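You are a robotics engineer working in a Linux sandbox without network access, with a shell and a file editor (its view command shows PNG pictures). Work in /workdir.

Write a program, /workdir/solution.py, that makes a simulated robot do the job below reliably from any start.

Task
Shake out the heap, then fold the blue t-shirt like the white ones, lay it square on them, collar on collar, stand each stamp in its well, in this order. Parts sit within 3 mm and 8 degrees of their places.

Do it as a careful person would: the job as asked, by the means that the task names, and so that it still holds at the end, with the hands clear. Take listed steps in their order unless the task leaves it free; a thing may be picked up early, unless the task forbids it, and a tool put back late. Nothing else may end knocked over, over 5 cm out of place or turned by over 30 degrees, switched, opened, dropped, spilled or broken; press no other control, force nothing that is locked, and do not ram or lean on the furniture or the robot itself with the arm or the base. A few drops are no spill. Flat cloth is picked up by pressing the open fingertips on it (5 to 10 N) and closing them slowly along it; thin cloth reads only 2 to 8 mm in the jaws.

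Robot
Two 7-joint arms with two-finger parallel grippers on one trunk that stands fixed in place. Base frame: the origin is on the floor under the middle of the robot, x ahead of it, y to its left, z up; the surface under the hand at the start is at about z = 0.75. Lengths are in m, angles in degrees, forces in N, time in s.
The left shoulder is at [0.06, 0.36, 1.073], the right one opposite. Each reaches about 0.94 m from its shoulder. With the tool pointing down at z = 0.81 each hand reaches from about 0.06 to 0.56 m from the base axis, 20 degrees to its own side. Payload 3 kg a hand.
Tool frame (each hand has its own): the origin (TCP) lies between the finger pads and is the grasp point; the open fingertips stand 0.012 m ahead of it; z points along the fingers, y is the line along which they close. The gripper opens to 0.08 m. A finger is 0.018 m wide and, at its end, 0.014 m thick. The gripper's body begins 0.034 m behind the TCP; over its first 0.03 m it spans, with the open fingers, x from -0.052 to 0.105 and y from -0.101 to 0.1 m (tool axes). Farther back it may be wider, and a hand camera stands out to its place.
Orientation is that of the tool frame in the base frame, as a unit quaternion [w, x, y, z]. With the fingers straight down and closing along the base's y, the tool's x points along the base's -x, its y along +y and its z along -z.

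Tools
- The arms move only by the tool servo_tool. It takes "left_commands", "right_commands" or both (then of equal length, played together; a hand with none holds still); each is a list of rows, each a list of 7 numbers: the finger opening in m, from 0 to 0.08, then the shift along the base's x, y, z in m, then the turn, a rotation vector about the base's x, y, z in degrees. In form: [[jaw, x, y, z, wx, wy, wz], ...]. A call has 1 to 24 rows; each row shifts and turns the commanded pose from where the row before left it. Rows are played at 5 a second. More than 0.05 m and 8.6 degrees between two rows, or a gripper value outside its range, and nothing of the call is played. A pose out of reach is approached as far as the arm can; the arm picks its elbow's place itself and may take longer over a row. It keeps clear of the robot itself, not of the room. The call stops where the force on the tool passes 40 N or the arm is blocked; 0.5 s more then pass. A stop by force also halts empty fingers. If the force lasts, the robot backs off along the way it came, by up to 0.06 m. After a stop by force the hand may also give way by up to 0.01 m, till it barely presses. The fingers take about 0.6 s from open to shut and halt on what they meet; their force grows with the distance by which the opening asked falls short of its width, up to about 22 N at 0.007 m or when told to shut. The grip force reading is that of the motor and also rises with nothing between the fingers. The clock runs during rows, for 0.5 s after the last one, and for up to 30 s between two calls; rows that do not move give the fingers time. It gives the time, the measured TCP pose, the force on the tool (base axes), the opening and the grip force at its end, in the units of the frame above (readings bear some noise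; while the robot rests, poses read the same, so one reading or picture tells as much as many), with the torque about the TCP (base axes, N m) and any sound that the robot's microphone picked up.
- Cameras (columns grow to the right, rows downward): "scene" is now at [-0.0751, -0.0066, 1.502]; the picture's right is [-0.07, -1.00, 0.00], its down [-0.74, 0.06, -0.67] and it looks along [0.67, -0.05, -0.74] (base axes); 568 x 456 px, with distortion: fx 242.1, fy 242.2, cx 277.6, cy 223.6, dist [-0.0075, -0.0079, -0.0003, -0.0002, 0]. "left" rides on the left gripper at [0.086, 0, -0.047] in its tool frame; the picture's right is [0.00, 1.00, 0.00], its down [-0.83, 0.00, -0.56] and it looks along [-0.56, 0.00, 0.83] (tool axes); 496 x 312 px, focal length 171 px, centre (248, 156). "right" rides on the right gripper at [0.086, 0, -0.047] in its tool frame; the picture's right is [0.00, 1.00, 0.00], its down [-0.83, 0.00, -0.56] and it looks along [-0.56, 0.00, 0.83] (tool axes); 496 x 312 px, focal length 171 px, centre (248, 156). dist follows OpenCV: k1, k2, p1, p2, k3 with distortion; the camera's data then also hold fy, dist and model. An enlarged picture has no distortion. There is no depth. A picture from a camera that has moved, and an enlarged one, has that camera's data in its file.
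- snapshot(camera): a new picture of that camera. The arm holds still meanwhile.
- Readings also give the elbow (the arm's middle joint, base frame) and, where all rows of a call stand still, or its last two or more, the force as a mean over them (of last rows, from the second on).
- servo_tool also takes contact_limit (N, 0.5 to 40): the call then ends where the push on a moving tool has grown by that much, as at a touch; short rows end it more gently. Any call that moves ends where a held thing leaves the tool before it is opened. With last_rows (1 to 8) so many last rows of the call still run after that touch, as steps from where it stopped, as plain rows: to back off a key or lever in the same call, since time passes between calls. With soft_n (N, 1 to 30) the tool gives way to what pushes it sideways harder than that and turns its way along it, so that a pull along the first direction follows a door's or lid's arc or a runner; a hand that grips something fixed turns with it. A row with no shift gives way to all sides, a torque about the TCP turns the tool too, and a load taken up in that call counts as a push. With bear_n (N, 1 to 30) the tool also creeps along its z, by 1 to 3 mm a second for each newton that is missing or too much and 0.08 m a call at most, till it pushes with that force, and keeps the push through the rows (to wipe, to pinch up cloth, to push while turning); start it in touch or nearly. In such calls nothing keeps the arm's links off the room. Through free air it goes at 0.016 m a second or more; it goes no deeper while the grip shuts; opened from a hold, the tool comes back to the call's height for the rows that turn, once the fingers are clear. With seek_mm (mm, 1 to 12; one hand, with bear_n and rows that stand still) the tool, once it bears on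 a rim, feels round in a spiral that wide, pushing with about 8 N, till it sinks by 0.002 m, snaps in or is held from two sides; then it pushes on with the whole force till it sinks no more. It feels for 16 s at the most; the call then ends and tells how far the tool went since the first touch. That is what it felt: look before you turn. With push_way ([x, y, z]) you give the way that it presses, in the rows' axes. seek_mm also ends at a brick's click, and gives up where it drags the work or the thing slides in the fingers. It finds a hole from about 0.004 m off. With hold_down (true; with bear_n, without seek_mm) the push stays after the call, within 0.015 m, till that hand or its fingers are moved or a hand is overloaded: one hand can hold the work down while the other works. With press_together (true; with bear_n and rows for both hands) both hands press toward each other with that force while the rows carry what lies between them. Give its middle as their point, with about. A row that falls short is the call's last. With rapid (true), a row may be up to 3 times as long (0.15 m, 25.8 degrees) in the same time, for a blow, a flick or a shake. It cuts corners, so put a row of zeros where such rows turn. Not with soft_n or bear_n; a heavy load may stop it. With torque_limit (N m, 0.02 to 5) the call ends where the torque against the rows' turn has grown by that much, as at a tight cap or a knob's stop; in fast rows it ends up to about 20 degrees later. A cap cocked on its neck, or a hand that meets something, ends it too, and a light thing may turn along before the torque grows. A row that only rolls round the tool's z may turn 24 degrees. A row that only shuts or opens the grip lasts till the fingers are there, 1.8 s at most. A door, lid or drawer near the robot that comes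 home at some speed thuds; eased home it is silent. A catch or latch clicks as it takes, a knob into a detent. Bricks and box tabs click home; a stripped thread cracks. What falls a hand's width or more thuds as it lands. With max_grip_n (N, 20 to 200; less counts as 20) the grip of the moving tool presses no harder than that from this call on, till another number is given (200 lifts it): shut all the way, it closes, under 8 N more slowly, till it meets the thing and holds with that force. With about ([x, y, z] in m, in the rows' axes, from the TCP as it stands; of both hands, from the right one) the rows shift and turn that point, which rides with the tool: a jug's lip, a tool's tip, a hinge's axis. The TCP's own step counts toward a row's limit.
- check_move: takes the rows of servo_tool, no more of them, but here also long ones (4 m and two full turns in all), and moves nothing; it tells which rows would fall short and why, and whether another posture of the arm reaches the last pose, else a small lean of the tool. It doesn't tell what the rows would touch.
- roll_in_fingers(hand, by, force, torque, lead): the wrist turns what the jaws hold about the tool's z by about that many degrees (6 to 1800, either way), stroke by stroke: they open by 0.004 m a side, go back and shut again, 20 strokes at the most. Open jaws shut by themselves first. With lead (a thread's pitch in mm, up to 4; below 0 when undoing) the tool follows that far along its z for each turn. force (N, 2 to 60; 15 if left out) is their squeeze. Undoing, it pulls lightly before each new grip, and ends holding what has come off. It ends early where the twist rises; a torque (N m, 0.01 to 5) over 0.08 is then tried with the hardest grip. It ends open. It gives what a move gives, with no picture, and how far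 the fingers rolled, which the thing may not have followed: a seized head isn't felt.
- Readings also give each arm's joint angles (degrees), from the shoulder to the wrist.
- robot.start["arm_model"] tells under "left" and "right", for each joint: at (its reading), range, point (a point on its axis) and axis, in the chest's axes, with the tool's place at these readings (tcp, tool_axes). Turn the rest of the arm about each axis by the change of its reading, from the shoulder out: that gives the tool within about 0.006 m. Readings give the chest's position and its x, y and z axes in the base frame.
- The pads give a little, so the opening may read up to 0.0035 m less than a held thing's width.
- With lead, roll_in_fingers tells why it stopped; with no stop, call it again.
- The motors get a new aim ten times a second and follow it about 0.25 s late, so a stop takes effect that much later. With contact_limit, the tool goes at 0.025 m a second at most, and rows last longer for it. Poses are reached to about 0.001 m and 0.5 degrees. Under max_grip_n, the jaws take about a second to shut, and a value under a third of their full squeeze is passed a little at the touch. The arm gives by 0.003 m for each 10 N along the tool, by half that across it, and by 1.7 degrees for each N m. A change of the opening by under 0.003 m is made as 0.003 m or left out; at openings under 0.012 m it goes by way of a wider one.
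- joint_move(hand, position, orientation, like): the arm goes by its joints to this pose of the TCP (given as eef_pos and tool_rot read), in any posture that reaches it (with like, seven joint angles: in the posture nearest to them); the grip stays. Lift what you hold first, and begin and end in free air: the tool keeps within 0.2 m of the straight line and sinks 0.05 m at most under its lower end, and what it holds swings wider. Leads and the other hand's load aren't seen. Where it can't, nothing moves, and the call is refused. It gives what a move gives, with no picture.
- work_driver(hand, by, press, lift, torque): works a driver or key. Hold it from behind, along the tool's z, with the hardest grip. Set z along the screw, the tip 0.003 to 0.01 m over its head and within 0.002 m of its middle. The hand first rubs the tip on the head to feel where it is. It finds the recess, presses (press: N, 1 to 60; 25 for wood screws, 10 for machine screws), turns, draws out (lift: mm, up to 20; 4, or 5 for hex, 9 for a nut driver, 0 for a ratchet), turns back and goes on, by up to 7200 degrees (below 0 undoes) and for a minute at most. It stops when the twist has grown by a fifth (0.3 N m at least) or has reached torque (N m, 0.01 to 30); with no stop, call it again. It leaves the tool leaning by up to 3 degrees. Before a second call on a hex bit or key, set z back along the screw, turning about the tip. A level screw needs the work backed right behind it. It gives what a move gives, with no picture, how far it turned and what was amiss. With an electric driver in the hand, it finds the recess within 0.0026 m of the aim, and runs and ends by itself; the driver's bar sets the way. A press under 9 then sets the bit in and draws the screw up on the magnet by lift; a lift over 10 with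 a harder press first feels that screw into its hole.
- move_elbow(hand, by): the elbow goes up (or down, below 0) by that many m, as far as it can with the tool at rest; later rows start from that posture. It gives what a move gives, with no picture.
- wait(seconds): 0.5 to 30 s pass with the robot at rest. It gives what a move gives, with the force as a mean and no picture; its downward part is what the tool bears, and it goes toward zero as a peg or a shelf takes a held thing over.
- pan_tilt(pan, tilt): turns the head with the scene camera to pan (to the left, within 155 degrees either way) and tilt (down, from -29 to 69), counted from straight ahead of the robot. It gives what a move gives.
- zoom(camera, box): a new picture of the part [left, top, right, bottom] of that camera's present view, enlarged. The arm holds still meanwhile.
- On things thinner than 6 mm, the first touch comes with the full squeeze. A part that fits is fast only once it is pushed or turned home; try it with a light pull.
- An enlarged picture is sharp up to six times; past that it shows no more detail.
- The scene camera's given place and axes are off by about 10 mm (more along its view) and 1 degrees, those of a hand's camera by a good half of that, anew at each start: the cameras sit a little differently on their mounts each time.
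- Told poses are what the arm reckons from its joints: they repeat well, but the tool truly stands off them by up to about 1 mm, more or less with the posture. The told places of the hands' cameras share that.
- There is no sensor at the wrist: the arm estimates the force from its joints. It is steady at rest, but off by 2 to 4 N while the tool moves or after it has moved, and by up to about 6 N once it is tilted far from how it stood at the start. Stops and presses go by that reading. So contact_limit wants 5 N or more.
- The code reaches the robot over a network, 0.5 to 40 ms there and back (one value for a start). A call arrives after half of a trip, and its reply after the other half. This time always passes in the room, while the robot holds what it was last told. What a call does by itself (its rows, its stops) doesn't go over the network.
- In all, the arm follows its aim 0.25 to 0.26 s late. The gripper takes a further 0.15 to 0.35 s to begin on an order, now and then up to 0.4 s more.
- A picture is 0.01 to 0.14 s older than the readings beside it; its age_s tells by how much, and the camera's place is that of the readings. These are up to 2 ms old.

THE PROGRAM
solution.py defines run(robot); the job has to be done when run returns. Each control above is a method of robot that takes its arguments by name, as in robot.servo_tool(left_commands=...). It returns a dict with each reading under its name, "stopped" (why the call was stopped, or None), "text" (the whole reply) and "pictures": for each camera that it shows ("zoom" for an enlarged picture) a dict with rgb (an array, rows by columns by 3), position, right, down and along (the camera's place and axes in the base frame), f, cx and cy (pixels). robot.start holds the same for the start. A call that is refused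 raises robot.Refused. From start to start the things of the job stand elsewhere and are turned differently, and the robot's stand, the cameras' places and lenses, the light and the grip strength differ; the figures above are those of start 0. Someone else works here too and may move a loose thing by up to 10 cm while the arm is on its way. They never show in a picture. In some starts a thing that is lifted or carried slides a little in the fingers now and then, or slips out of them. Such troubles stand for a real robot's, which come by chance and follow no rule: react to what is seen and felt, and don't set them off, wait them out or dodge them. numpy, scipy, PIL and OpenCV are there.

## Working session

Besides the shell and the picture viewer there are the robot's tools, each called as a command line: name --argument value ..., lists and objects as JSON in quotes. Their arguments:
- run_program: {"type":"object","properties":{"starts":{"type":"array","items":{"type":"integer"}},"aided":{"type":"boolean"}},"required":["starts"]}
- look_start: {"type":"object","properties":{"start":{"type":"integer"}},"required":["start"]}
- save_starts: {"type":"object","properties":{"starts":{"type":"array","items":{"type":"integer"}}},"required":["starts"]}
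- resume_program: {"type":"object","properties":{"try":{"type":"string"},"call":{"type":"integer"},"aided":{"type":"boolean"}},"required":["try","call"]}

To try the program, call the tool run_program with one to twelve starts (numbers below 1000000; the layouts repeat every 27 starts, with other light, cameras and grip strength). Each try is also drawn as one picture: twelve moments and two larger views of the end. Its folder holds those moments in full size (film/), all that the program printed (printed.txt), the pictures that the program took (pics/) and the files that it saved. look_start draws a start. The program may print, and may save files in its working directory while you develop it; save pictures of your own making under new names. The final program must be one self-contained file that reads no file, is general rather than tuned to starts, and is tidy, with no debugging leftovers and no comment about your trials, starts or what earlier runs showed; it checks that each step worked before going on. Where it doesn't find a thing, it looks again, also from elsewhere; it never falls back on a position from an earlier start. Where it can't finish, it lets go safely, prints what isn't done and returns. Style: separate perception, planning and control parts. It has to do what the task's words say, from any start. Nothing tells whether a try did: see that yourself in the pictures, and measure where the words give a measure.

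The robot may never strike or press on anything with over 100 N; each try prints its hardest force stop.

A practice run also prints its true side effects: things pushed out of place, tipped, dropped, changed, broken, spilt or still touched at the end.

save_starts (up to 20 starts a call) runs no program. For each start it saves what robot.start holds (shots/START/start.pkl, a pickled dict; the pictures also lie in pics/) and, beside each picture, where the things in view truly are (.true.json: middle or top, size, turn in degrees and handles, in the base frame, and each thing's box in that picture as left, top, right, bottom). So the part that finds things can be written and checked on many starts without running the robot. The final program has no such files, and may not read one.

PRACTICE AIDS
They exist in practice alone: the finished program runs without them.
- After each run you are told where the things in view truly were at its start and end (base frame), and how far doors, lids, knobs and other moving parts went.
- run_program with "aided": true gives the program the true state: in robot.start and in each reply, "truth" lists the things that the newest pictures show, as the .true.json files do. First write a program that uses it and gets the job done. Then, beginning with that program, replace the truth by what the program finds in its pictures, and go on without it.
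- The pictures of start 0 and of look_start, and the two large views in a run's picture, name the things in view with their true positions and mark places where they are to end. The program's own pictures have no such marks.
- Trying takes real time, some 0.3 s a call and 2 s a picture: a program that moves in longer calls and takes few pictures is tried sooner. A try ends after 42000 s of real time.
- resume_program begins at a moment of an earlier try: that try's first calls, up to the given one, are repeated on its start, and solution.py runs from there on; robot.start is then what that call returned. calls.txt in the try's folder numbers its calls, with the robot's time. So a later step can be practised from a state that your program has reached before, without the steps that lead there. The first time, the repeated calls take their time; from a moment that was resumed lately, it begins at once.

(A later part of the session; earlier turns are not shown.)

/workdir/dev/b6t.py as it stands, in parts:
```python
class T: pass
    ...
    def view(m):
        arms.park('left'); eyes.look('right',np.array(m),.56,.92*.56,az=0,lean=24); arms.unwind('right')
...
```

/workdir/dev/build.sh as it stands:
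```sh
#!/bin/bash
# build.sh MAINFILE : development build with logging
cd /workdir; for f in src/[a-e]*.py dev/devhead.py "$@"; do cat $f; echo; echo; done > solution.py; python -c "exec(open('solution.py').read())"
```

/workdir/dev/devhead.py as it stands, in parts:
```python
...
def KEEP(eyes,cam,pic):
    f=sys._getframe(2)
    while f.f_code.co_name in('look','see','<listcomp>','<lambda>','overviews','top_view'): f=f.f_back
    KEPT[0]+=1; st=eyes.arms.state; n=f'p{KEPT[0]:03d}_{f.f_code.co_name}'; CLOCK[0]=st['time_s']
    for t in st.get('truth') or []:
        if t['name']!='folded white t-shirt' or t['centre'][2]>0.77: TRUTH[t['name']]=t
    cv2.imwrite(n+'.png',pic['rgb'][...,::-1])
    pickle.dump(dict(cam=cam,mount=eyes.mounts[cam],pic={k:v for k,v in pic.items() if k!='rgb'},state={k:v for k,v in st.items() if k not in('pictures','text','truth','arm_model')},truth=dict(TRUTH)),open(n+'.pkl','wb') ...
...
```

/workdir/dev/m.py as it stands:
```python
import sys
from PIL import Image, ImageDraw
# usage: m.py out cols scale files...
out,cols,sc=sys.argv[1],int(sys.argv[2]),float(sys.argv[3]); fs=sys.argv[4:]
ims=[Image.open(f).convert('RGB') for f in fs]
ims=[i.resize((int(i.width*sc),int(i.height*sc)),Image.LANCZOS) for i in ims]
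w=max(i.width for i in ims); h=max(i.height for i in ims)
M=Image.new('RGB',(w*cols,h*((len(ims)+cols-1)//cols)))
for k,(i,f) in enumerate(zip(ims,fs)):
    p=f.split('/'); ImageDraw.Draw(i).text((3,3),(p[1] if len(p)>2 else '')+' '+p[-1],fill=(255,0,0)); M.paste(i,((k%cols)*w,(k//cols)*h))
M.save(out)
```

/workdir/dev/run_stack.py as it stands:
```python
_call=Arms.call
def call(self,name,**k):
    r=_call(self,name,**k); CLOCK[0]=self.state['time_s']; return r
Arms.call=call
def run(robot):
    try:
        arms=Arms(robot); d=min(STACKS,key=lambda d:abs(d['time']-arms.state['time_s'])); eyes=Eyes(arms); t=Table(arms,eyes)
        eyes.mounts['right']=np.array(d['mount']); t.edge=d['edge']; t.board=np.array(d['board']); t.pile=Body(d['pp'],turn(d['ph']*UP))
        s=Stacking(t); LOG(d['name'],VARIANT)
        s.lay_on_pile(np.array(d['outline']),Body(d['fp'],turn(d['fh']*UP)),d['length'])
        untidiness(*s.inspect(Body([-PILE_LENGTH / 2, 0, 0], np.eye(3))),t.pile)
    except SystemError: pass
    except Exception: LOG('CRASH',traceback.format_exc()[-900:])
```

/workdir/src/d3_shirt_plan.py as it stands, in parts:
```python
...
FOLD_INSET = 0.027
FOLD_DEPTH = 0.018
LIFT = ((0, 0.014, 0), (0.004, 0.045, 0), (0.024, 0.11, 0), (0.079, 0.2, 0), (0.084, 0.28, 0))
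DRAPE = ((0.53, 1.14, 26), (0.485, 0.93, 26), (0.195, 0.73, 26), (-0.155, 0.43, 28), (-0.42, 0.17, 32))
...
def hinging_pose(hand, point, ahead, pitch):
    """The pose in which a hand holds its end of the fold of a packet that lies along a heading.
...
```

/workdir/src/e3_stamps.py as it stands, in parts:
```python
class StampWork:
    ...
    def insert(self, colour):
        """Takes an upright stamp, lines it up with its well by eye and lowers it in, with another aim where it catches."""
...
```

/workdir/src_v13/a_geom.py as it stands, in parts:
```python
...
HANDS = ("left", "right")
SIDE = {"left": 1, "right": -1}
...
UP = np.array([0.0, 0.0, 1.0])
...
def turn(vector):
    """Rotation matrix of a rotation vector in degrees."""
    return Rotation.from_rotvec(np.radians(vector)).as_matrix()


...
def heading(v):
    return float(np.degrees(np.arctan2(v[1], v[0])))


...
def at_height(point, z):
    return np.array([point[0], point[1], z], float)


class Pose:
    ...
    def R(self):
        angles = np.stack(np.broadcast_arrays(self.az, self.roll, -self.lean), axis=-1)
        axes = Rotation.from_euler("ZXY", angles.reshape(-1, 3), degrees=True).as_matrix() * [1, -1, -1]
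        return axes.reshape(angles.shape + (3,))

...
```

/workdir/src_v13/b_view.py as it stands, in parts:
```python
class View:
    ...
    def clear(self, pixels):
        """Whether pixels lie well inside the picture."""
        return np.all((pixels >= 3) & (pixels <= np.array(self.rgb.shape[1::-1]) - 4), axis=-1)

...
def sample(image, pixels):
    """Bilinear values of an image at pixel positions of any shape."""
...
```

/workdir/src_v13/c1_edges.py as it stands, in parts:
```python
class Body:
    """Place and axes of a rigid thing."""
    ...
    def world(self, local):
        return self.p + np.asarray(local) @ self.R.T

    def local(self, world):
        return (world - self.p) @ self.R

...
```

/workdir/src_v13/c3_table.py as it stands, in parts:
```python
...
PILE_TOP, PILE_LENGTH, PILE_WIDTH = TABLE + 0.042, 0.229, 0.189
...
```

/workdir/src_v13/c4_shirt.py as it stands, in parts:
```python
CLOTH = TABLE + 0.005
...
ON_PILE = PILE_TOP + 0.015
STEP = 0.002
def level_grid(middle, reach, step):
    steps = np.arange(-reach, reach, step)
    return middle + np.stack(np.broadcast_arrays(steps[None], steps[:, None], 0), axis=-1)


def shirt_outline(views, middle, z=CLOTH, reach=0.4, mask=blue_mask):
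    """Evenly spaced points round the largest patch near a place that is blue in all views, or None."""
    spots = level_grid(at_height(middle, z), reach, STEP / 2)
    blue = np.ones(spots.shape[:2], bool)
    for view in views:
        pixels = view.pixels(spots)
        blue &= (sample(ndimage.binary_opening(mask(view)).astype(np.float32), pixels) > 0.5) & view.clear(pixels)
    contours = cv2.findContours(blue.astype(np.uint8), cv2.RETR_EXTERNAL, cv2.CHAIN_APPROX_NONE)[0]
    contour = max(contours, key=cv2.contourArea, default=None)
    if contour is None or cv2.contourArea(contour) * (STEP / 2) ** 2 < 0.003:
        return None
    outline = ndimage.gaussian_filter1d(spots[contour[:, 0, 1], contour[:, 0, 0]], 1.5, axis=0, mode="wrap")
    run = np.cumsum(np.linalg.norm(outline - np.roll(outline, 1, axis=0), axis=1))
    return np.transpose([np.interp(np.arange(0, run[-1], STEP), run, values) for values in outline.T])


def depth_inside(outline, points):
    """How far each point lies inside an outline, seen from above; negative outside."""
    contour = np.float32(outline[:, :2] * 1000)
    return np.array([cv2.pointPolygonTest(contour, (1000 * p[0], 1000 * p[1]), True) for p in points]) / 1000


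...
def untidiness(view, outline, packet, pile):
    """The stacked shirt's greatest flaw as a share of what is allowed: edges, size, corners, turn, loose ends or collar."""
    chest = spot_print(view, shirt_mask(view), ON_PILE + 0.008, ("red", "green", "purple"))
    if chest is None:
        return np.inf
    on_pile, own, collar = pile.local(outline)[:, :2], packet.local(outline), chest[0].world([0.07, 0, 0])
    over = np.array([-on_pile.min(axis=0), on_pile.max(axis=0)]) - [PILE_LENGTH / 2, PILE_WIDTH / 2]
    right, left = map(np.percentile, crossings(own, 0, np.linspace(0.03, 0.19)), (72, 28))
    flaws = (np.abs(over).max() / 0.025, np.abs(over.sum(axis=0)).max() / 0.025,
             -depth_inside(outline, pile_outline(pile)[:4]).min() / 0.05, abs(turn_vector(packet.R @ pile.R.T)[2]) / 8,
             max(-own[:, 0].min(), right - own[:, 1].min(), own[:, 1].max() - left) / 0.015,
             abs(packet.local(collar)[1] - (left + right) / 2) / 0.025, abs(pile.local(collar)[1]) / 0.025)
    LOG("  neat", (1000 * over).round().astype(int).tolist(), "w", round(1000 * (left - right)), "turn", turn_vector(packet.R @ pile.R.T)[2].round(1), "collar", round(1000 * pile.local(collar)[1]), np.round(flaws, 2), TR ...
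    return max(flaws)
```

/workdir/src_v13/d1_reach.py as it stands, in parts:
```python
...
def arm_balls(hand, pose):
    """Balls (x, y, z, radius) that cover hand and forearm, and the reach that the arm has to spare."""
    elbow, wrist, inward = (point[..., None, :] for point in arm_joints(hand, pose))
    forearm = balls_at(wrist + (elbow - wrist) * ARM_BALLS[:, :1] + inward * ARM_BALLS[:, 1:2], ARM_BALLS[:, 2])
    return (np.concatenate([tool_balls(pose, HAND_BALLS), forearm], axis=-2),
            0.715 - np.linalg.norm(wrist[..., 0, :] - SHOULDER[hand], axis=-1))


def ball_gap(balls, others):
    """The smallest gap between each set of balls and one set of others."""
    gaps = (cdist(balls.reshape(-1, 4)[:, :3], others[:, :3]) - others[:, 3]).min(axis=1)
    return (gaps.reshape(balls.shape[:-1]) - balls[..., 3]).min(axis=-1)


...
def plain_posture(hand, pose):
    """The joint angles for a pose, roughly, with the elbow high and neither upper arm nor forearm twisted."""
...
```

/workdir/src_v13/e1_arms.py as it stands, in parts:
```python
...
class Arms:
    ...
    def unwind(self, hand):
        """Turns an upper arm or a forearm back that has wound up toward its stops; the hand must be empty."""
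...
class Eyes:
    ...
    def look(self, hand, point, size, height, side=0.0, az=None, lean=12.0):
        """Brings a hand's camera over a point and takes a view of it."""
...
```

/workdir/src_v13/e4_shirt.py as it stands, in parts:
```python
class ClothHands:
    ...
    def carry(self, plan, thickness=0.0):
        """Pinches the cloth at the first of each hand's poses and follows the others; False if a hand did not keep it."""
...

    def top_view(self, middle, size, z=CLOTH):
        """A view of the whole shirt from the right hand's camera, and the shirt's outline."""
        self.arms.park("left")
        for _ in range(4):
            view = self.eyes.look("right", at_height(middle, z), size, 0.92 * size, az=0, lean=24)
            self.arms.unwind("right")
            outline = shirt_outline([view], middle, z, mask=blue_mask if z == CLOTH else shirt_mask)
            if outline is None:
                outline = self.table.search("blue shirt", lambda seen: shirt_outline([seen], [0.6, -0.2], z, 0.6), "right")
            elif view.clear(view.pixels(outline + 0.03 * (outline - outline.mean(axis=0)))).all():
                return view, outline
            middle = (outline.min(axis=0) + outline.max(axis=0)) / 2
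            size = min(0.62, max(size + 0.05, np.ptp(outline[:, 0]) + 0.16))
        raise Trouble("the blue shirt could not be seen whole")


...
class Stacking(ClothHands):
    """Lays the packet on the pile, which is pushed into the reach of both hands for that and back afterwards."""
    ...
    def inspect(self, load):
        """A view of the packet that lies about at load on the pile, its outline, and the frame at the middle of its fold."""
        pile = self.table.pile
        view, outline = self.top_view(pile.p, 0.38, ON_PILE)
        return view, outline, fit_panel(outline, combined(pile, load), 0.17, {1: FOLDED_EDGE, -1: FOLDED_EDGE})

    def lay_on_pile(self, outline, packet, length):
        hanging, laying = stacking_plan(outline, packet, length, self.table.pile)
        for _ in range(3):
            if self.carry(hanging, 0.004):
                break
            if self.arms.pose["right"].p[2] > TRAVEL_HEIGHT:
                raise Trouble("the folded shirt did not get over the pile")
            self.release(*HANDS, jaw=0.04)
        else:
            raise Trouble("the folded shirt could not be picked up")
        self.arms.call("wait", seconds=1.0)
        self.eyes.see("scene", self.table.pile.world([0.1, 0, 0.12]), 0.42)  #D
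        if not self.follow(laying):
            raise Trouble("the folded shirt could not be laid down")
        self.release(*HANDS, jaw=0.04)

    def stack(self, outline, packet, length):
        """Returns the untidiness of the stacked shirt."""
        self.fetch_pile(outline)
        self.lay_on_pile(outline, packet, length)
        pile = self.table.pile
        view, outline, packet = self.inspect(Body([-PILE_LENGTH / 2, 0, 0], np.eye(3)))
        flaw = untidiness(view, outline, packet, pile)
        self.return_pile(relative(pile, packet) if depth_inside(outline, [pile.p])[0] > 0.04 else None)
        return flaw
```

View /workdir/v/a.png

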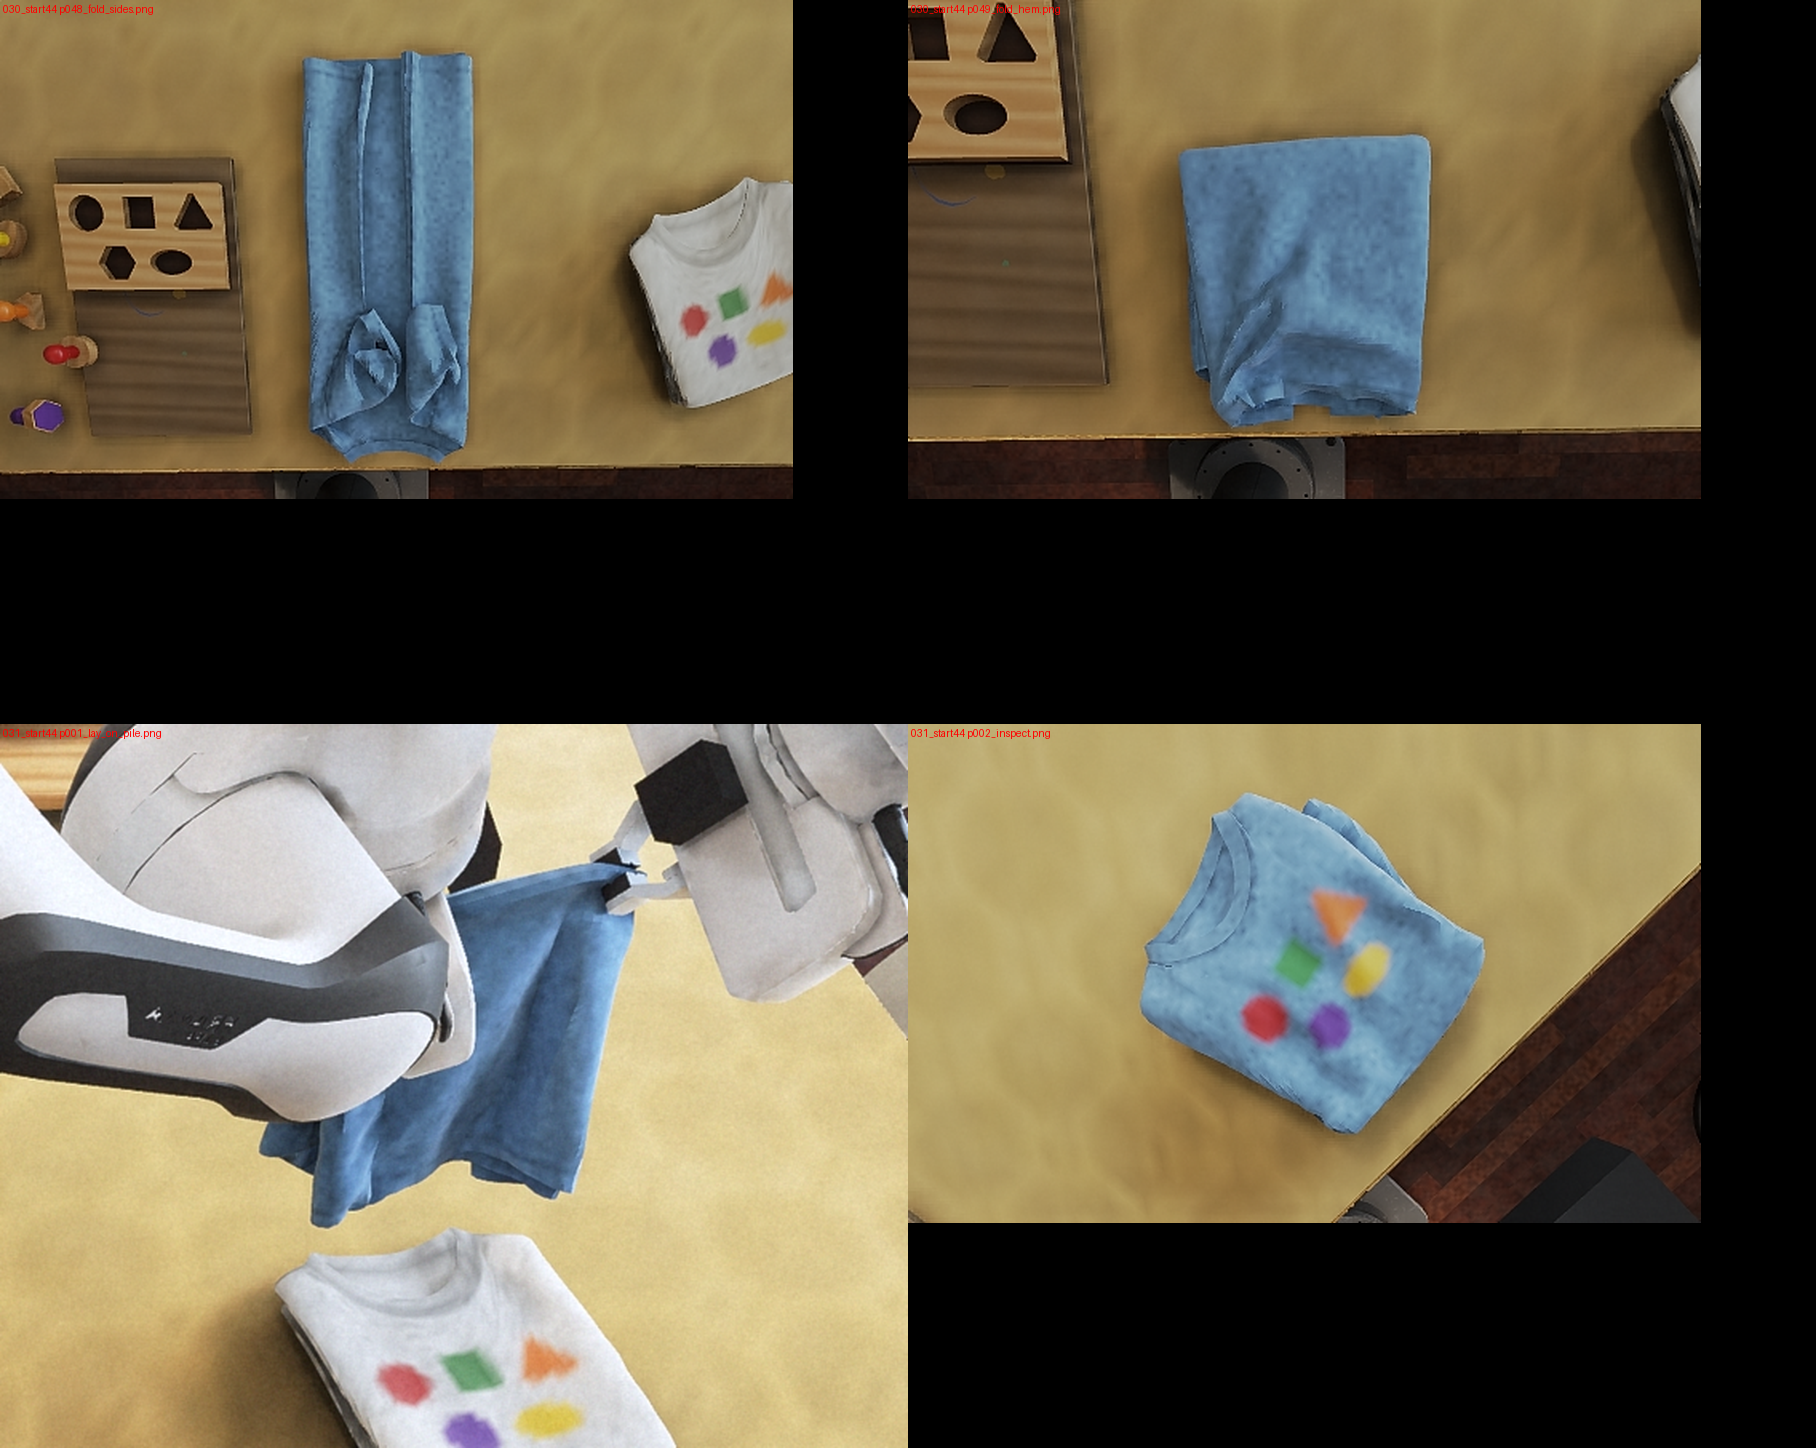

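resume_program --try "030_start44" --call 238 --aided true

```text
start 44: the program ran to its end; ended at 322 s after 9 calls; force stops 0; side effects: printed tee is still touched; picture: runs/032_start44/film.png
truly, at the start (base frame, m): blue t-shirt middle [0.545, -0.238, 0.782], its own corners (two of the hem, then the upper outer ends) [[0.63, -0.224, 0.752], [0.554, -0.243, 0.751], [0.497, -0.14, 0.751], [0.602, -0.312, 0.751]], the middle of its top edge [0.455, -0.211, 0.752], 20% lying open; stamp holder middle [0.596, 0.126, 0.768], turned -90.0 degrees; round stamp middle [0.474, 0.217, 0.784], turned 178.0 degrees; square stamp middle [0.527, -0.025, 0.763], turned -163.0 degrees; triangular stamp middle [0.375, 0.131, 0.784], turned -135.0 degrees; hexagonal stamp middle [0.398, 0.283, 0.764], turned -154.0 degrees; oval stamp middle [0.412, -0.008, 0.762], turned 134.0 degrees; stamp board middle [0.526, 0.126, 0.754], turned -90.0 degrees; folded white t-shirt middle [0.531, -0.509, 0.781], turned -69.0 degrees; folded white t-shirt middle [0.533, -0.516, 0.76], turned -71.0 degrees
truly, at the end (base frame, m): blue t-shirt middle [0.465, -0.14, 0.767], its own corners (two of the hem, then the upper outer ends) [[0.351, -0.108, 0.752], [0.357, -0.173, 0.755], [0.45, -0.206, 0.762], [0.472, -0.133, 0.764]], the middle of its top edge [0.36, -0.143, 0.752], 24% lying open; stamp holder middle [0.596, 0.126, 0.768], turned -90.0 degrees; round stamp middle [0.474, 0.217, 0.784], turned 178.0 degrees; square stamp middle [0.653, 0.287, 0.776], turned -150.0 degrees; triangular stamp middle [0.524, 0.272, 0.776], turned -120.0 degrees; hexagonal stamp middle [0.398, 0.283, 0.764], turned -154.0 degrees; oval stamp middle [0.597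, 0.284, 0.776], turned 146.0 degrees; folded white t-shirt middle [0.5, -0.389, 0.781], turned -78.0 degrees; folded white t-shirt middle [0.502, -0.389, 0.76], turned -81.0 degrees; stamp board middle [0.526, 0.126, 0.754], turned -90.0 degrees
```

```bash
cd /workdir; cut -c1-200 runs/032_start44/log.txt
```

```text
314/2 runs/030_start44:0 depth 18 local, pitch -9
319/30     press {'l': ([0.5385, -0.0697, 0.7694], 2.7), 'r': ([0.5454, -0.2061, 0.7689], 4.5)}
320/44     press {'l': ([0.5386, -0.0697, 0.7692], 7.0)}
322/76 pinched {'l': 0.0062, 'r': 0.0067} [9, -9]
```

```bash
cd /workdir && cat > dev/var.py <<'EOF'
VARIANT="depth 16 global, pitch -9, whole"
LIFT=((0,0.012,-9),(0.004,0.045,-5))+LIFT[2:]
FOLD_DEPTH=0.016
_cr=crossings
_sp=stacking_plan
def stacking_plan(*a):
    global crossings
    crossings=lambda l,ax,s:(np.zeros(5),)*2 if ax==1 else _cr(l,ax,s)
    r=_sp(*a); crossings=_cr; return r
EOF
bash dev/build.sh dev/stackdata.py dev/run_stack.py dev/var.py
```

```text
(no output)
```

resume_program --try "030_start44" --call 238 --aided true

```text
start 44: the program ran to its end; ended at 341 s after 18 calls; force stops 0; side effects: none; picture: runs/033_start44/film.png
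truly, at the start (base frame, m): blue t-shirt middle [0.545, -0.238, 0.782], its own corners (two of the hem, then the upper outer ends) [[0.63, -0.224, 0.752], [0.554, -0.243, 0.751], [0.497, -0.14, 0.751], [0.602, -0.312, 0.751]], the middle of its top edge [0.455, -0.211, 0.752], 20% lying open; stamp holder middle [0.596, 0.126, 0.768], turned -90.0 degrees; round stamp middle [0.474, 0.217, 0.784], turned 178.0 degrees; square stamp middle [0.527, -0.025, 0.763], turned -163.0 degrees; triangular stamp middle [0.375, 0.131, 0.784], turned -135.0 degrees; hexagonal stamp middle [0.398, 0.283, 0.764], turned -154.0 degrees; oval stamp middle [0.412, -0.008, 0.762], turned 134.0 degrees; stamp board middle [0.526, 0.126, 0.754], turned -90.0 degrees; folded white t-shirt middle [0.531, -0.509, 0.781], turned -69.0 degrees; folded white t-shirt middle [0.533, -0.516, 0.76], turned -71.0 degrees
truly, at the end (base frame, m): blue t-shirt middle [0.491, -0.395, 0.807], its own corners (two of the hem, then the upper outer ends) [[0.578, -0.331, 0.799], [0.589, -0.432, 0.798], [0.526, -0.456, 0.815], [0.512, -0.379, 0.803]], the middle of its top edge [0.6, -0.385, 0.793], 26% lying open; stamp holder middle [0.596, 0.126, 0.768], turned -90.0 degrees; round stamp middle [0.474, 0.217, 0.784], turned 178.0 degrees; square stamp middle [0.653, 0.287, 0.776], turned -150.0 degrees; triangular stamp middle [0.524, 0.272, 0.776], turned -120.0 degrees; hexagonal stamp middle [0.398, 0.283, 0.764], turned -154.0 degrees; oval stamp middle [0.597, 0.284, 0.776], turned 146.0 degrees; folded white t-shirt middle [0.5, -0.389, 0.781], turned -78.0 degrees; folded white t-shirt middle [0.502, -0.389, 0.76], turned -81.0 degrees
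```

```bash
cd /workdir; cut -c1-200 runs/033_start44/log.txt; python dev/m.py v/a.png 2 1.0 $(ls runs/033_start44/p*lay_on_pile.png runs/033_start44/p*inspect.png) 2>&1 | tail -2
```

```text
314/2 runs/030_start44:0 depth 16 global, pitch -9, whole
319/33     press {'l': ([0.5443, -0.0699, 0.7691], 4.5), 'r': ([0.5458, -0.206, 0.7689], 3.9)}
320/45     press {'r': ([0.5457, -0.2059, 0.7688], 6.6)}
322/76     pinched {'l': 0.0048, 'r': 0.0067}
336/267    unwind left [  14.   24.  -50.   95.   19.   71. -118.] [0.63 0.66 1.08]
339/270    swing left None [ -28.   16.    0.   95.   -0.   68. -106.] 0.0007
341/273   neat [[1, 3], [-8, -6]] w 177 turn -2.0 collar -17 [0.34 0.3  0.47 0.24 0.28 0.45 0.67] 0.83
```

View /workdir/v/a.png

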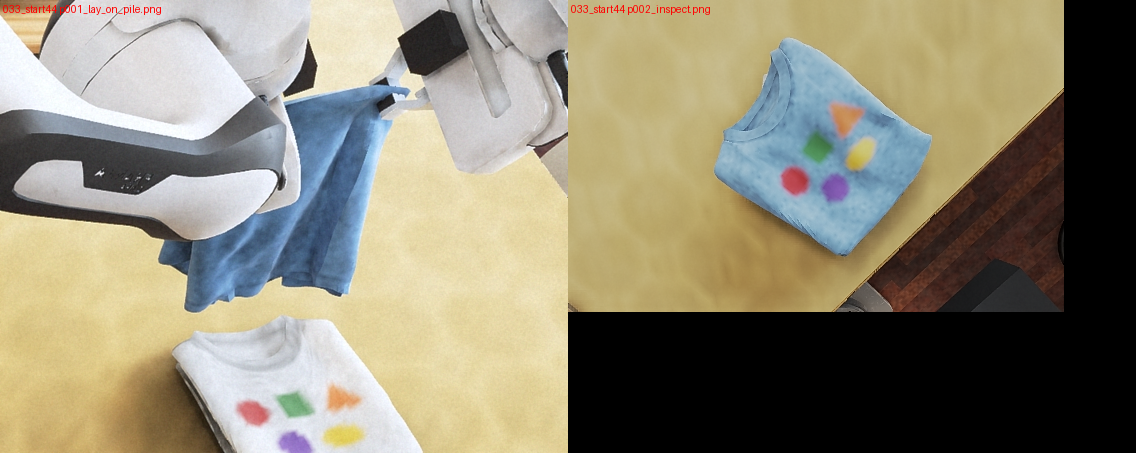

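```bash
cd /workdir && cat > dev/t.py <<'EOF'
import sys; sys.path.insert(0,'dev'); from ed import *
f='src/d3_shirt_plan.py'
rep(f,'''FOLD_DEPTH = 0.018
LIFT = ((0, 0.014, 0), (0.004, 0.045, 0),''','''FOLD_DEPTH = 0.017
LIFT = ((0, 0.0118, -9), (0.004, 0.045, -5),''')
EOF
python dev/t.py; echo 'VARIANT="depth 17 local, pitch -9, whole"' > dev/var.py; bash dev/build.sh dev/stackdata.py dev/run_stack.py dev/var.py
```

```text
(no output)
```

resume_program --try "030_start44" --call 238 --aided true

```text
start 44: the program ran to its end; ended at 339 s after 17 calls; force stops 0; side effects: none; picture: runs/034_start44/film.png
truly, at the start (base frame, m): blue t-shirt middle [0.545, -0.238, 0.782], its own corners (two of the hem, then the upper outer ends) [[0.63, -0.224, 0.752], [0.554, -0.243, 0.751], [0.497, -0.14, 0.751], [0.602, -0.312, 0.751]], the middle of its top edge [0.455, -0.211, 0.752], 20% lying open; stamp holder middle [0.596, 0.126, 0.768], turned -90.0 degrees; round stamp middle [0.474, 0.217, 0.784], turned 178.0 degrees; square stamp middle [0.527, -0.025, 0.763], turned -163.0 degrees; triangular stamp middle [0.375, 0.131, 0.784], turned -135.0 degrees; hexagonal stamp middle [0.398, 0.283, 0.764], turned -154.0 degrees; oval stamp middle [0.412, -0.008, 0.762], turned 134.0 degrees; stamp board middle [0.526, 0.126, 0.754], turned -90.0 degrees; folded white t-shirt middle [0.531, -0.509, 0.781], turned -69.0 degrees; folded white t-shirt middle [0.533, -0.516, 0.76], turned -71.0 degrees
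truly, at the end (base frame, m): blue t-shirt middle [0.49, -0.393, 0.807], its own corners (two of the hem, then the upper outer ends) [[0.576, -0.314, 0.813], [0.586, -0.431, 0.798], [0.524, -0.45, 0.82], [0.512, -0.381, 0.803]], the middle of its top edge [0.6, -0.378, 0.793], 27% lying open; stamp holder middle [0.596, 0.126, 0.768], turned -90.0 degrees; round stamp middle [0.474, 0.217, 0.784], turned 178.0 degrees; square stamp middle [0.653, 0.287, 0.776], turned -150.0 degrees; triangular stamp middle [0.524, 0.272, 0.776], turned -120.0 degrees; hexagonal stamp middle [0.398, 0.283, 0.764], turned -154.0 degrees; oval stamp middle [0.597, 0.284, 0.776], turned 146.0 degrees; folded white t-shirt middle [0.5, -0.389, 0.781], turned -78.0 degrees; folded white t-shirt middle [0.502, -0.389, 0.76], turned -81.0 degrees
```

```bash
cd /workdir; cut -c1-200 runs/034_start44/log.txt; python dev/m.py v/a.png 2 1.0 $(ls runs/034_start44/p*lay_on_pile.png runs/034_start44/p*inspect.png) 2>&1 | tail -2
```

```text
314/2 runs/030_start44:0 depth 17 local, pitch -9, whole
320/33     press {'l': ([0.5388, -0.0698, 0.7692], 4.1), 'r': ([0.5468, -0.2062, 0.7689], 5.0)}
321/61     pinched {'l': 0.0062, 'r': 0.0064}
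335/437    unwind left [  15.   24.  -51.   95.   20.   71. -118.] [0.63 0.66 1.08]
337/439    swing left None [ -27.   17.   -0.   95.    0.   69. -106.] 0.0011
339/441   neat [[2, 0], [-7, -3]] w 178 turn -0.3 collar -13 [0.29 0.2  0.5  0.04 0.27 0.44 0.53] 0.831
```

View /workdir/v/a.png

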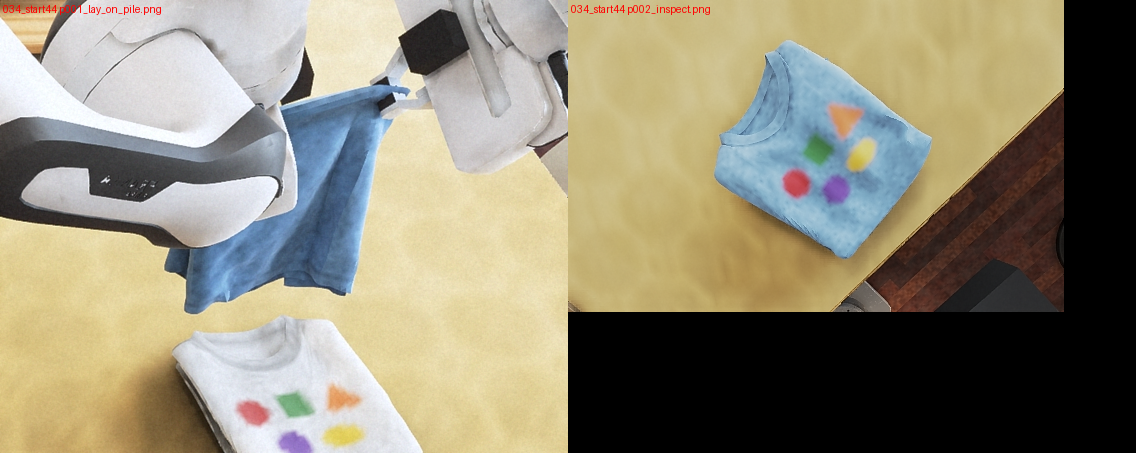

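```bash
cd /workdir && cat src/d1_reach.py | head -100
```

```text
TRAVEL_HEIGHT = TABLE + 0.11
SWING_HEIGHT = TABLE + 0.18
HAND_BALLS = np.array([[0, y, -0.067, 0.034] for y in (-0.072, -0.036, 0, 0.036, 0.072)]
                      + [[0.086, 0, -0.052, 0.026], [0.055, 0, -0.07, 0.022], [0, 0, -0.012, 0.024]]
                      + [[0, 0, z, 0.048] for z in (-0.125, -0.18, -0.245)])
ARM_BALLS = np.array([[s, 0, 0.055] for s in (0, 0.25, 0.5, 0.75, 1)] + [[s, 0.085, 0.045] for s in (0, 0.2, 0.4)])


def other_hand(hand):
    return HANDS[hand == "left"]


def arm_joints(hand, pose):
    """Elbow (held high) and wrist of an arm in this pose, and the level direction toward its inner side."""
    shoulder, pointing = SHOULDER[hand], pose.R[..., 2]
    flange = pose.p - 0.207 * pointing
    side = unit(np.cross(UP, flange - shoulder))
    wrist = flange + 0.088 * unit(np.cross(side, pointing))
    span = np.linalg.norm(wrist - shoulder, axis=-1, keepdims=True)
    line = (wrist - shoulder) / span
    along = np.clip((0.3266 ** 2 - 0.3928 ** 2 + span ** 2) / (2 * span), -0.326, 0.326)
    elbow = shoulder + along * line + np.sqrt(0.3266 ** 2 - along ** 2) * unit(UP - line * line[..., 2:])
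    return elbow, wrist, -SIDE[hand] * side


def balls_at(middles, radii):
    return np.concatenate([middles, np.broadcast_to(radii, middles.shape[:-1])[..., None]], axis=-1)


def tool_balls(pose, balls):
    return balls_at(pose.p[..., None, :] + balls[:, :3] @ pose.R.swapaxes(-1, -2), balls[:, 3])


def arm_balls(hand, pose):
    """Balls (x, y, z, radius) that cover hand and forearm, and the reach that the arm has to spare."""
    elbow, wrist, inward = (point[..., None, :] for point in arm_joints(hand, pose))
    forearm = balls_at(wrist + (elbow - wrist) * ARM_BALLS[:, :1] + inward * ARM_BALLS[:, 1:2], ARM_BALLS[:, 2])
    return (np.concatenate([tool_balls(pose, HAND_BALLS), forearm], axis=-2),
            0.715 - np.linalg.norm(wrist[..., 0, :] - SHOULDER[hand], axis=-1))


def ball_gap(balls, others):
    """The smallest gap between each set of balls and one set of others."""
    gaps = (cdist(balls.reshape(-1, 4)[:, :3], others[:, :3]) - others[:, 3]).min(axis=1)
    return (gaps.reshape(balls.shape[:-1]) - balls[..., 3]).min(axis=-1)


def wrist_middle(hand, point):
    """The hand's heading at which its wrist is halfway between the stops."""
    line = point - SHOULDER[hand]
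    return np.degrees(np.arctan2(line[..., 1], line[..., 0])) + 135 * SIDE[hand]


def wrist_room(hand, pose):
    """Degrees that the wrist can still roll before its stop."""
    return 164 - abs(pose.az - wrist_middle(hand, pose.p))


def plain_posture(hand, pose):
    """The joint angles for a pose, roughly, with the elbow high and neither upper arm nor forearm twisted."""
    elbow, wrist, inward = arm_joints(hand, pose)
    ahead = np.cross(UP, SIDE[hand] * inward)
    upper, fore, tool = (np.degrees(np.arctan2(np.sum(link * ahead, axis=-1), link[..., 2]))
                         for link in (elbow - SHOULDER[hand], wrist - elbow, pose.R[..., 2]))
    return (-SIDE[hand] * np.degrees(np.arctan2(ahead[..., 1], ahead[..., 0])), upper - 14.6, 0, (fore - upper + 26.7) % 360, 0,
            wrap(tool - fore - 12.1), SIDE[hand] * (pose.az - wrist_middle(hand, pose.p)) - 45)


def pose_cost(hand, pose, obstacles=None):
    """How awkward a pose is: near the end of the reach or of the wrist's roll or bend, tilted, or close to obstacles."""
    balls, spare = arm_balls(hand, pose)
    cost = ((pose.lean / 40) ** 2 + (pose.roll / 20) ** 2 + np.maximum(0, 10 - wrist_room(hand, pose)) / 12
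            + np.maximum(0, 0.015 - spare) * 200 + np.maximum(0, spare - 0.44) * 30
            + (np.maximum(0, -18 - plain_posture(hand, pose)[5]) / 6) ** 2)
    if obstacles is not None:
        fingers = np.array([[0, s * (pose.jaw / 2 + 0.008), z, 0.012] for s in (-1, 1) for z in (0.002, -0.015)])
        cost += np.maximum(0, 0.006 - ball_gap(np.concatenate([balls, tool_balls(pose, fingers)], axis=-2), obstacles)) * 500
    return cost


def viewing_poses(hand, point, height, side, wish, firmness, obstacles):
    """Poses, best first, from which the hand's camera sees a point clear of the fingers, side degrees off its middle."""
    options = []
    for az, lean in product(np.round(wish.az / 15) * 15 + np.arange(-360, 361, 15), (12, 0, -8, 24, 36)):
        R = Pose(point, az, lean).R
        sight = R @ CAMERA_AXES @ [np.tan(np.radians(side)), -0.3, 1.0]
        pose = Pose(point + sight * height / sight[2] - R @ CAMERA_IN_TOOL, az, lean)
        if wrist_room(hand, pose) > -5:
            unwished = abs(lean - wish.lean) / 30 + abs(az - wish.az) / 150
            options.append((pose_cost(hand, pose, obstacles) + firmness * unwished, pose))
    return [pose for _, pose in sorted(options, key=lambda option: option[0])]


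def sample_legs(start, legs):
    """The hands' poses, row by row, along legs."""
    hands = [hand for hand in HANDS if any(hand in leg for leg in legs)]
    now, path = dict(start), []
    for leg in legs:
        step, count = leg.get("step", 0.048), leg.get("rows", 1)
        spin = leg.get("spin", 8.0 if step <= 0.05 else 15.0)
```

```bash
cd /workdir && cat > dev/t2.py <<'EOF'
exec(open('dev/off.py').read())
rows=[]
for run in sorted(glob.glob('runs/02[357]_start*')+glob.glob('runs/030_start*')):
    for m in re.findall(r'packet \[(.*?)\] (\S+) (\S+)',open(run+'/log.txt').read()):
        fr=Body(np.array(m[0].split(),float),turn(float(m[1])*UP)); r=[*fr.p[:2],float(m[1])]
        for pitch in (0,-9):
            B={}
            for h in HANDS:
                p=hinging_pose(h,fr.world([0.017,-SIDE[h]*0.064,0.012]),heading(-fr.R[:,0]),pitch); B[h],sp=arm_balls(h,p)
                r+=[sp*1000,plain_posture(h,p)[5],plain_posture(h,p)[6]]
            r+=[ball_gap(B['left'],B['right'])*1000]
        rows.append(r)
rows=np.array(rows,float); np.set_printoptions(precision=2); print(len(rows)); print(rows.min(0)); print(rows.max(0))
EOF
python dev/t2.py
```

```text
52
[   0.55   -0.2  -180.    126.89   13.45  -59.6   183.4    13.05  -80.83   40.03  103.91   25.54  -59.6   156.27   26.31  -80.83   35.81]
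[  0.64  -0.02 180.   241.46  27.7  -41.61 304.43  24.56 -60.64  57.13 217.84  40.36 -41.61 276.85  37.61 -60.64  51.34]
```

```bash
cd /workdir && cp -r src src_v14a && cat > dev/t.py <<'EOF'
import sys; sys.path.insert(0,'dev'); from ed import *
f='src/c4_shirt.py'
sub(f,'def shirt_outline(','    contours = cv2','''def cloth_map(view, spots, mask):
    pixels = view.pixels(spots)
    return (sample(ndimage.binary_opening(mask(view)).astype(np.float32), pixels) > 0.5) & view.clear(pixels)


def largest_outline(spots, blue):
    """Evenly spaced points round the largest patch of a grid of spots, or None."""
''')
rep(f,'''def depth_inside(''','''def shirt_outline(views, middle, z=CLOTH, reach=0.4, mask=blue_mask):
    """The outline of what is blue in all views near a place, or None."""
    spots = level_grid(at_height(middle, z), reach, STEP / 2)
    return largest_outline(spots, np.all([cloth_map(view, spots, mask) for view in views], axis=0))


def stacked_outline(views, pile):
    """The outline of the shirt on the pile from views over its left and right side, which show what hangs down there."""
    spots = level_grid(at_height(pile.p, ON_PILE), 0.25, STEP / 2)
    return largest_outline(spots, np.where(pile.local(spots)[..., 1] > 0, *[cloth_map(view, spots, shirt_mask) for view in views]))


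def depth_inside(''')
rep(f,'''    if chest is None:
        return np.inf
    on_pile''','''    if chest is None or outline is None:
        return np.inf
    on_pile''')
f='src/e4_shirt.py'
rep(f,'self.carry(hanging, 0.004)','self.carry(hanging, 0.0043)')
rep(f,'''        flaw = untidiness(view, outline, packet, pile)
''','''        untidiness(view, outline, packet, pile)  #D
        sides = [self.eyes.look("right", pile.world([0, side * PILE_WIDTH / 2, 0]), 0.38, 0.35, az=0, lean=24) for side in (1, -1)]
        flaw = untidiness(view, stacked_outline(sides, pile), packet, pile)
''')
EOF
python dev/t.py; grep -n "class Body" -A22 src/*.py | cut -c1-150 | head -40; sed -n '/^def spot_print/,/^def pile_outline/p' src/c3_table.py | head -60
```

```text
src/c1_edges.py:1:class Body:
src/c1_edges.py-2-    """Place and axes of a rigid thing."""
src/c1_edges.py-3-
src/c1_edges.py-4-    def __init__(self, p, R):
src/c1_edges.py-5-        self.p, self.R = np.array(p, float), R
src/c1_edges.py-6-
src/c1_edges.py-7-    def world(self, local):
src/c1_edges.py-8-        return self.p + np.asarray(local) @ self.R.T
src/c1_edges.py-9-
src/c1_edges.py-10-    def local(self, world):
src/c1_edges.py-11-        return (world - self.p) @ self.R
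src/c1_edges.py-12-
src/c1_edges.py-13-    def moved(self, change):
src/c1_edges.py-14-        return Body(self.p + change[:3], turn(change[3:]) @ self.R)
src/c1_edges.py-15-
src/c1_edges.py-16-    @property
src/c1_edges.py-17-    def tilt(self):
src/c1_edges.py-18-        return float(np.degrees(np.arccos(np.clip(self.R[2, 2], -1, 1))))
src/c1_edges.py-19-
src/c1_edges.py-20-
src/c1_edges.py-21-def outline_points(corners, spacing):
src/c1_edges.py-22-    """Points along a closed outline, its direction there and the side that each lies on."""
src/c1_edges.py-23-    sides = np.roll(corners, -1, axis=0) - corners
def spot_print(view, cloth, z, colours):
    """The top of a folded shirt with this mask, its x toward the collar, and the pixels of the marks printed on it."""
    inside = ndimage.binary_fill_holes(ndimage.binary_opening(cloth)) & (view.hsv[..., 1] > 0.22)
    marks = [[middle for middle, _ in blobs(view, hue_within(view, *HUES[colour]) & inside, z, 0.0003, 0.002)] for colour in colours]
    model = on_floor({colour: PRINT[colour] for colour in colours})
    for seen in product(*marks):
        angle, shift = flat_fit(model[:, :2], seen)
        top = Body(at_height(shift, z), turn(angle * UP))
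        if np.abs(top.world(model)[:, :2] - seen).max() < 0.012:
            return top, view.pixels(np.c_[seen, np.full(len(seen), z)])
    return None


def spot_pile(view):
    return spot_print(view, (view.hsv[..., 1] < 0.16) & (view.hsv[..., 2] > 0.45), PILE_TOP, PRINT)


def pile_outline(pile):
```

```bash
cd /workdir && cat > dev/t.py <<'EOF'
import sys; sys.path.insert(0,'dev'); from ed import *
f='src/e4_shirt.py'
rep(f,'''    def top_view(self, middle, size, z=CLOTH):''','''    def look_down(self, point, size):
        view = self.eyes.look("right", point, size, 0.92 * size, az=0, lean=24)
        self.arms.unwind("right")
        return view

    def top_view(self, middle, size, z=CLOTH):''')
rep(f,'''            view = self.eyes.look("right", at_height(middle, z), size, 0.92 * size, az=0, lean=24)
            self.arms.unwind("right")
''','''            view = self.look_down(at_height(middle, z), size)
''')
rep(f,'''self.eyes.look("right", pile.world([0, side * PILE_WIDTH / 2, 0]), 0.38, 0.35, az=0, lean=24)''','''self.look_down(pile.world([0, side * PILE_WIDTH / 2, 0]), 0.38)''')
rep('dev/devhead.py',"'overviews','top_view'","'overviews','top_view','look_down'")
f='dev/run_stack.py'
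rep(f,'''        s.lay_on_pile(np.array(d['outline']),Body(d['fp'],turn(d['fh']*UP)),d['length'])
        untidiness(*s.inspect(Body([-PILE_LENGTH / 2, 0, 0], np.eye(3))),t.pile)
''','''        s.fetch_pile=lambda o:None
        s.stack(np.array(d['outline']),Body(d['fp'],turn(d['fh']*UP)),d['length'])
''')
EOF
python dev/t.py; cat > dev/var.py <<'EOF'
VARIANT="old pinch, side views"
LIFT=((0,0.014,0),(0.004,0.045,0))+LIFT[2:]
FOLD_DEPTH=0.016
_cr=crossings
_sp=stacking_plan
def stacking_plan(*a):
    global crossings
    crossings=lambda l,ax,s:(np.zeros(5),)*2 if ax==1 else _cr(l,ax,s)
    r=_sp(*a); crossings=_cr; return r
Stacking.pinch_again=lambda *a:None
EOF
bash dev/build.sh dev/stackdata.py dev/run_stack.py dev/var.py
```

```text
(no output)
```

resume_program --try "030_start44" --call 238 --aided true

```text
start 44: the program ran to its end; ended at 339 s after 22 calls; force stops 0; side effects: none; picture: runs/035_start44/film.png
truly, at the start (base frame, m): blue t-shirt middle [0.545, -0.238, 0.782], its own corners (two of the hem, then the upper outer ends) [[0.63, -0.224, 0.752], [0.554, -0.243, 0.751], [0.497, -0.14, 0.751], [0.602, -0.312, 0.751]], the middle of its top edge [0.455, -0.211, 0.752], 20% lying open; stamp holder middle [0.596, 0.126, 0.768], turned -90.0 degrees; round stamp middle [0.474, 0.217, 0.784], turned 178.0 degrees; square stamp middle [0.527, -0.025, 0.763], turned -163.0 degrees; triangular stamp middle [0.375, 0.131, 0.784], turned -135.0 degrees; hexagonal stamp middle [0.398, 0.283, 0.764], turned -154.0 degrees; oval stamp middle [0.412, -0.008, 0.762], turned 134.0 degrees; stamp board middle [0.526, 0.126, 0.754], turned -90.0 degrees; folded white t-shirt middle [0.531, -0.509, 0.781], turned -69.0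 degrees; folded white t-shirt middle [0.533, -0.516, 0.76], turned -71.0 degrees
truly, at the end (base frame, m): blue t-shirt middle [0.497, -0.39, 0.807], its own corners (two of the hem, then the upper outer ends) [[0.567, -0.274, 0.775], [0.579, -0.442, 0.801], [0.532, -0.451, 0.817], [0.516, -0.376, 0.805]], the middle of its top edge [0.612, -0.382, 0.793], 30% lying open; stamp holder middle [0.596, 0.126, 0.768], turned -90.0 degrees; round stamp middle [0.474, 0.217, 0.784], turned 178.0 degrees; square stamp middle [0.653, 0.287, 0.776], turned -150.0 degrees; triangular stamp middle [0.524, 0.272, 0.776], turned -120.0 degrees; hexagonal stamp middle [0.398, 0.283, 0.764], turned -154.0 degrees; oval stamp middle [0.597, 0.284, 0.776], turned 146.0 degrees; folded white t-shirt middle [0.5, -0.389, 0.781], turned -78.0 degrees; folded white t-shirt middle [0.502, -0.389, 0.76], turned -81.0 degrees
```

```bash
cd /workdir; cut -c1-200 runs/035_start44/log.txt; python dev/m.py v/a.png 3 1.0 $(ls runs/035_start44/p*inspect.png runs/035_start44/p*stack.png) 2>&1 | tail -2
```

```text
314/2 runs/030_start44:0 old pinch, side views
319/27     press {'l': ([0.5447, -0.0695, 0.7718], 6.3), 'r': ([0.5452, -0.2063, 0.7711], 7.0)}
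321/55     pinched {'l': 0.0028, 'r': 0.0059}
336/214   neat [[-3, 3], [2, 17]] w 186 turn 2.5 collar -15 [0.69 0.79 0.51 0.32 0.85 0.88 0.6 ] 0.83
339/219   neat [[-4, -3], [1, 20]] w 183 turn 2.5 collar -15 [0.8  0.67 0.52 0.32 0.84 1.07 0.6 ] 0.83
```

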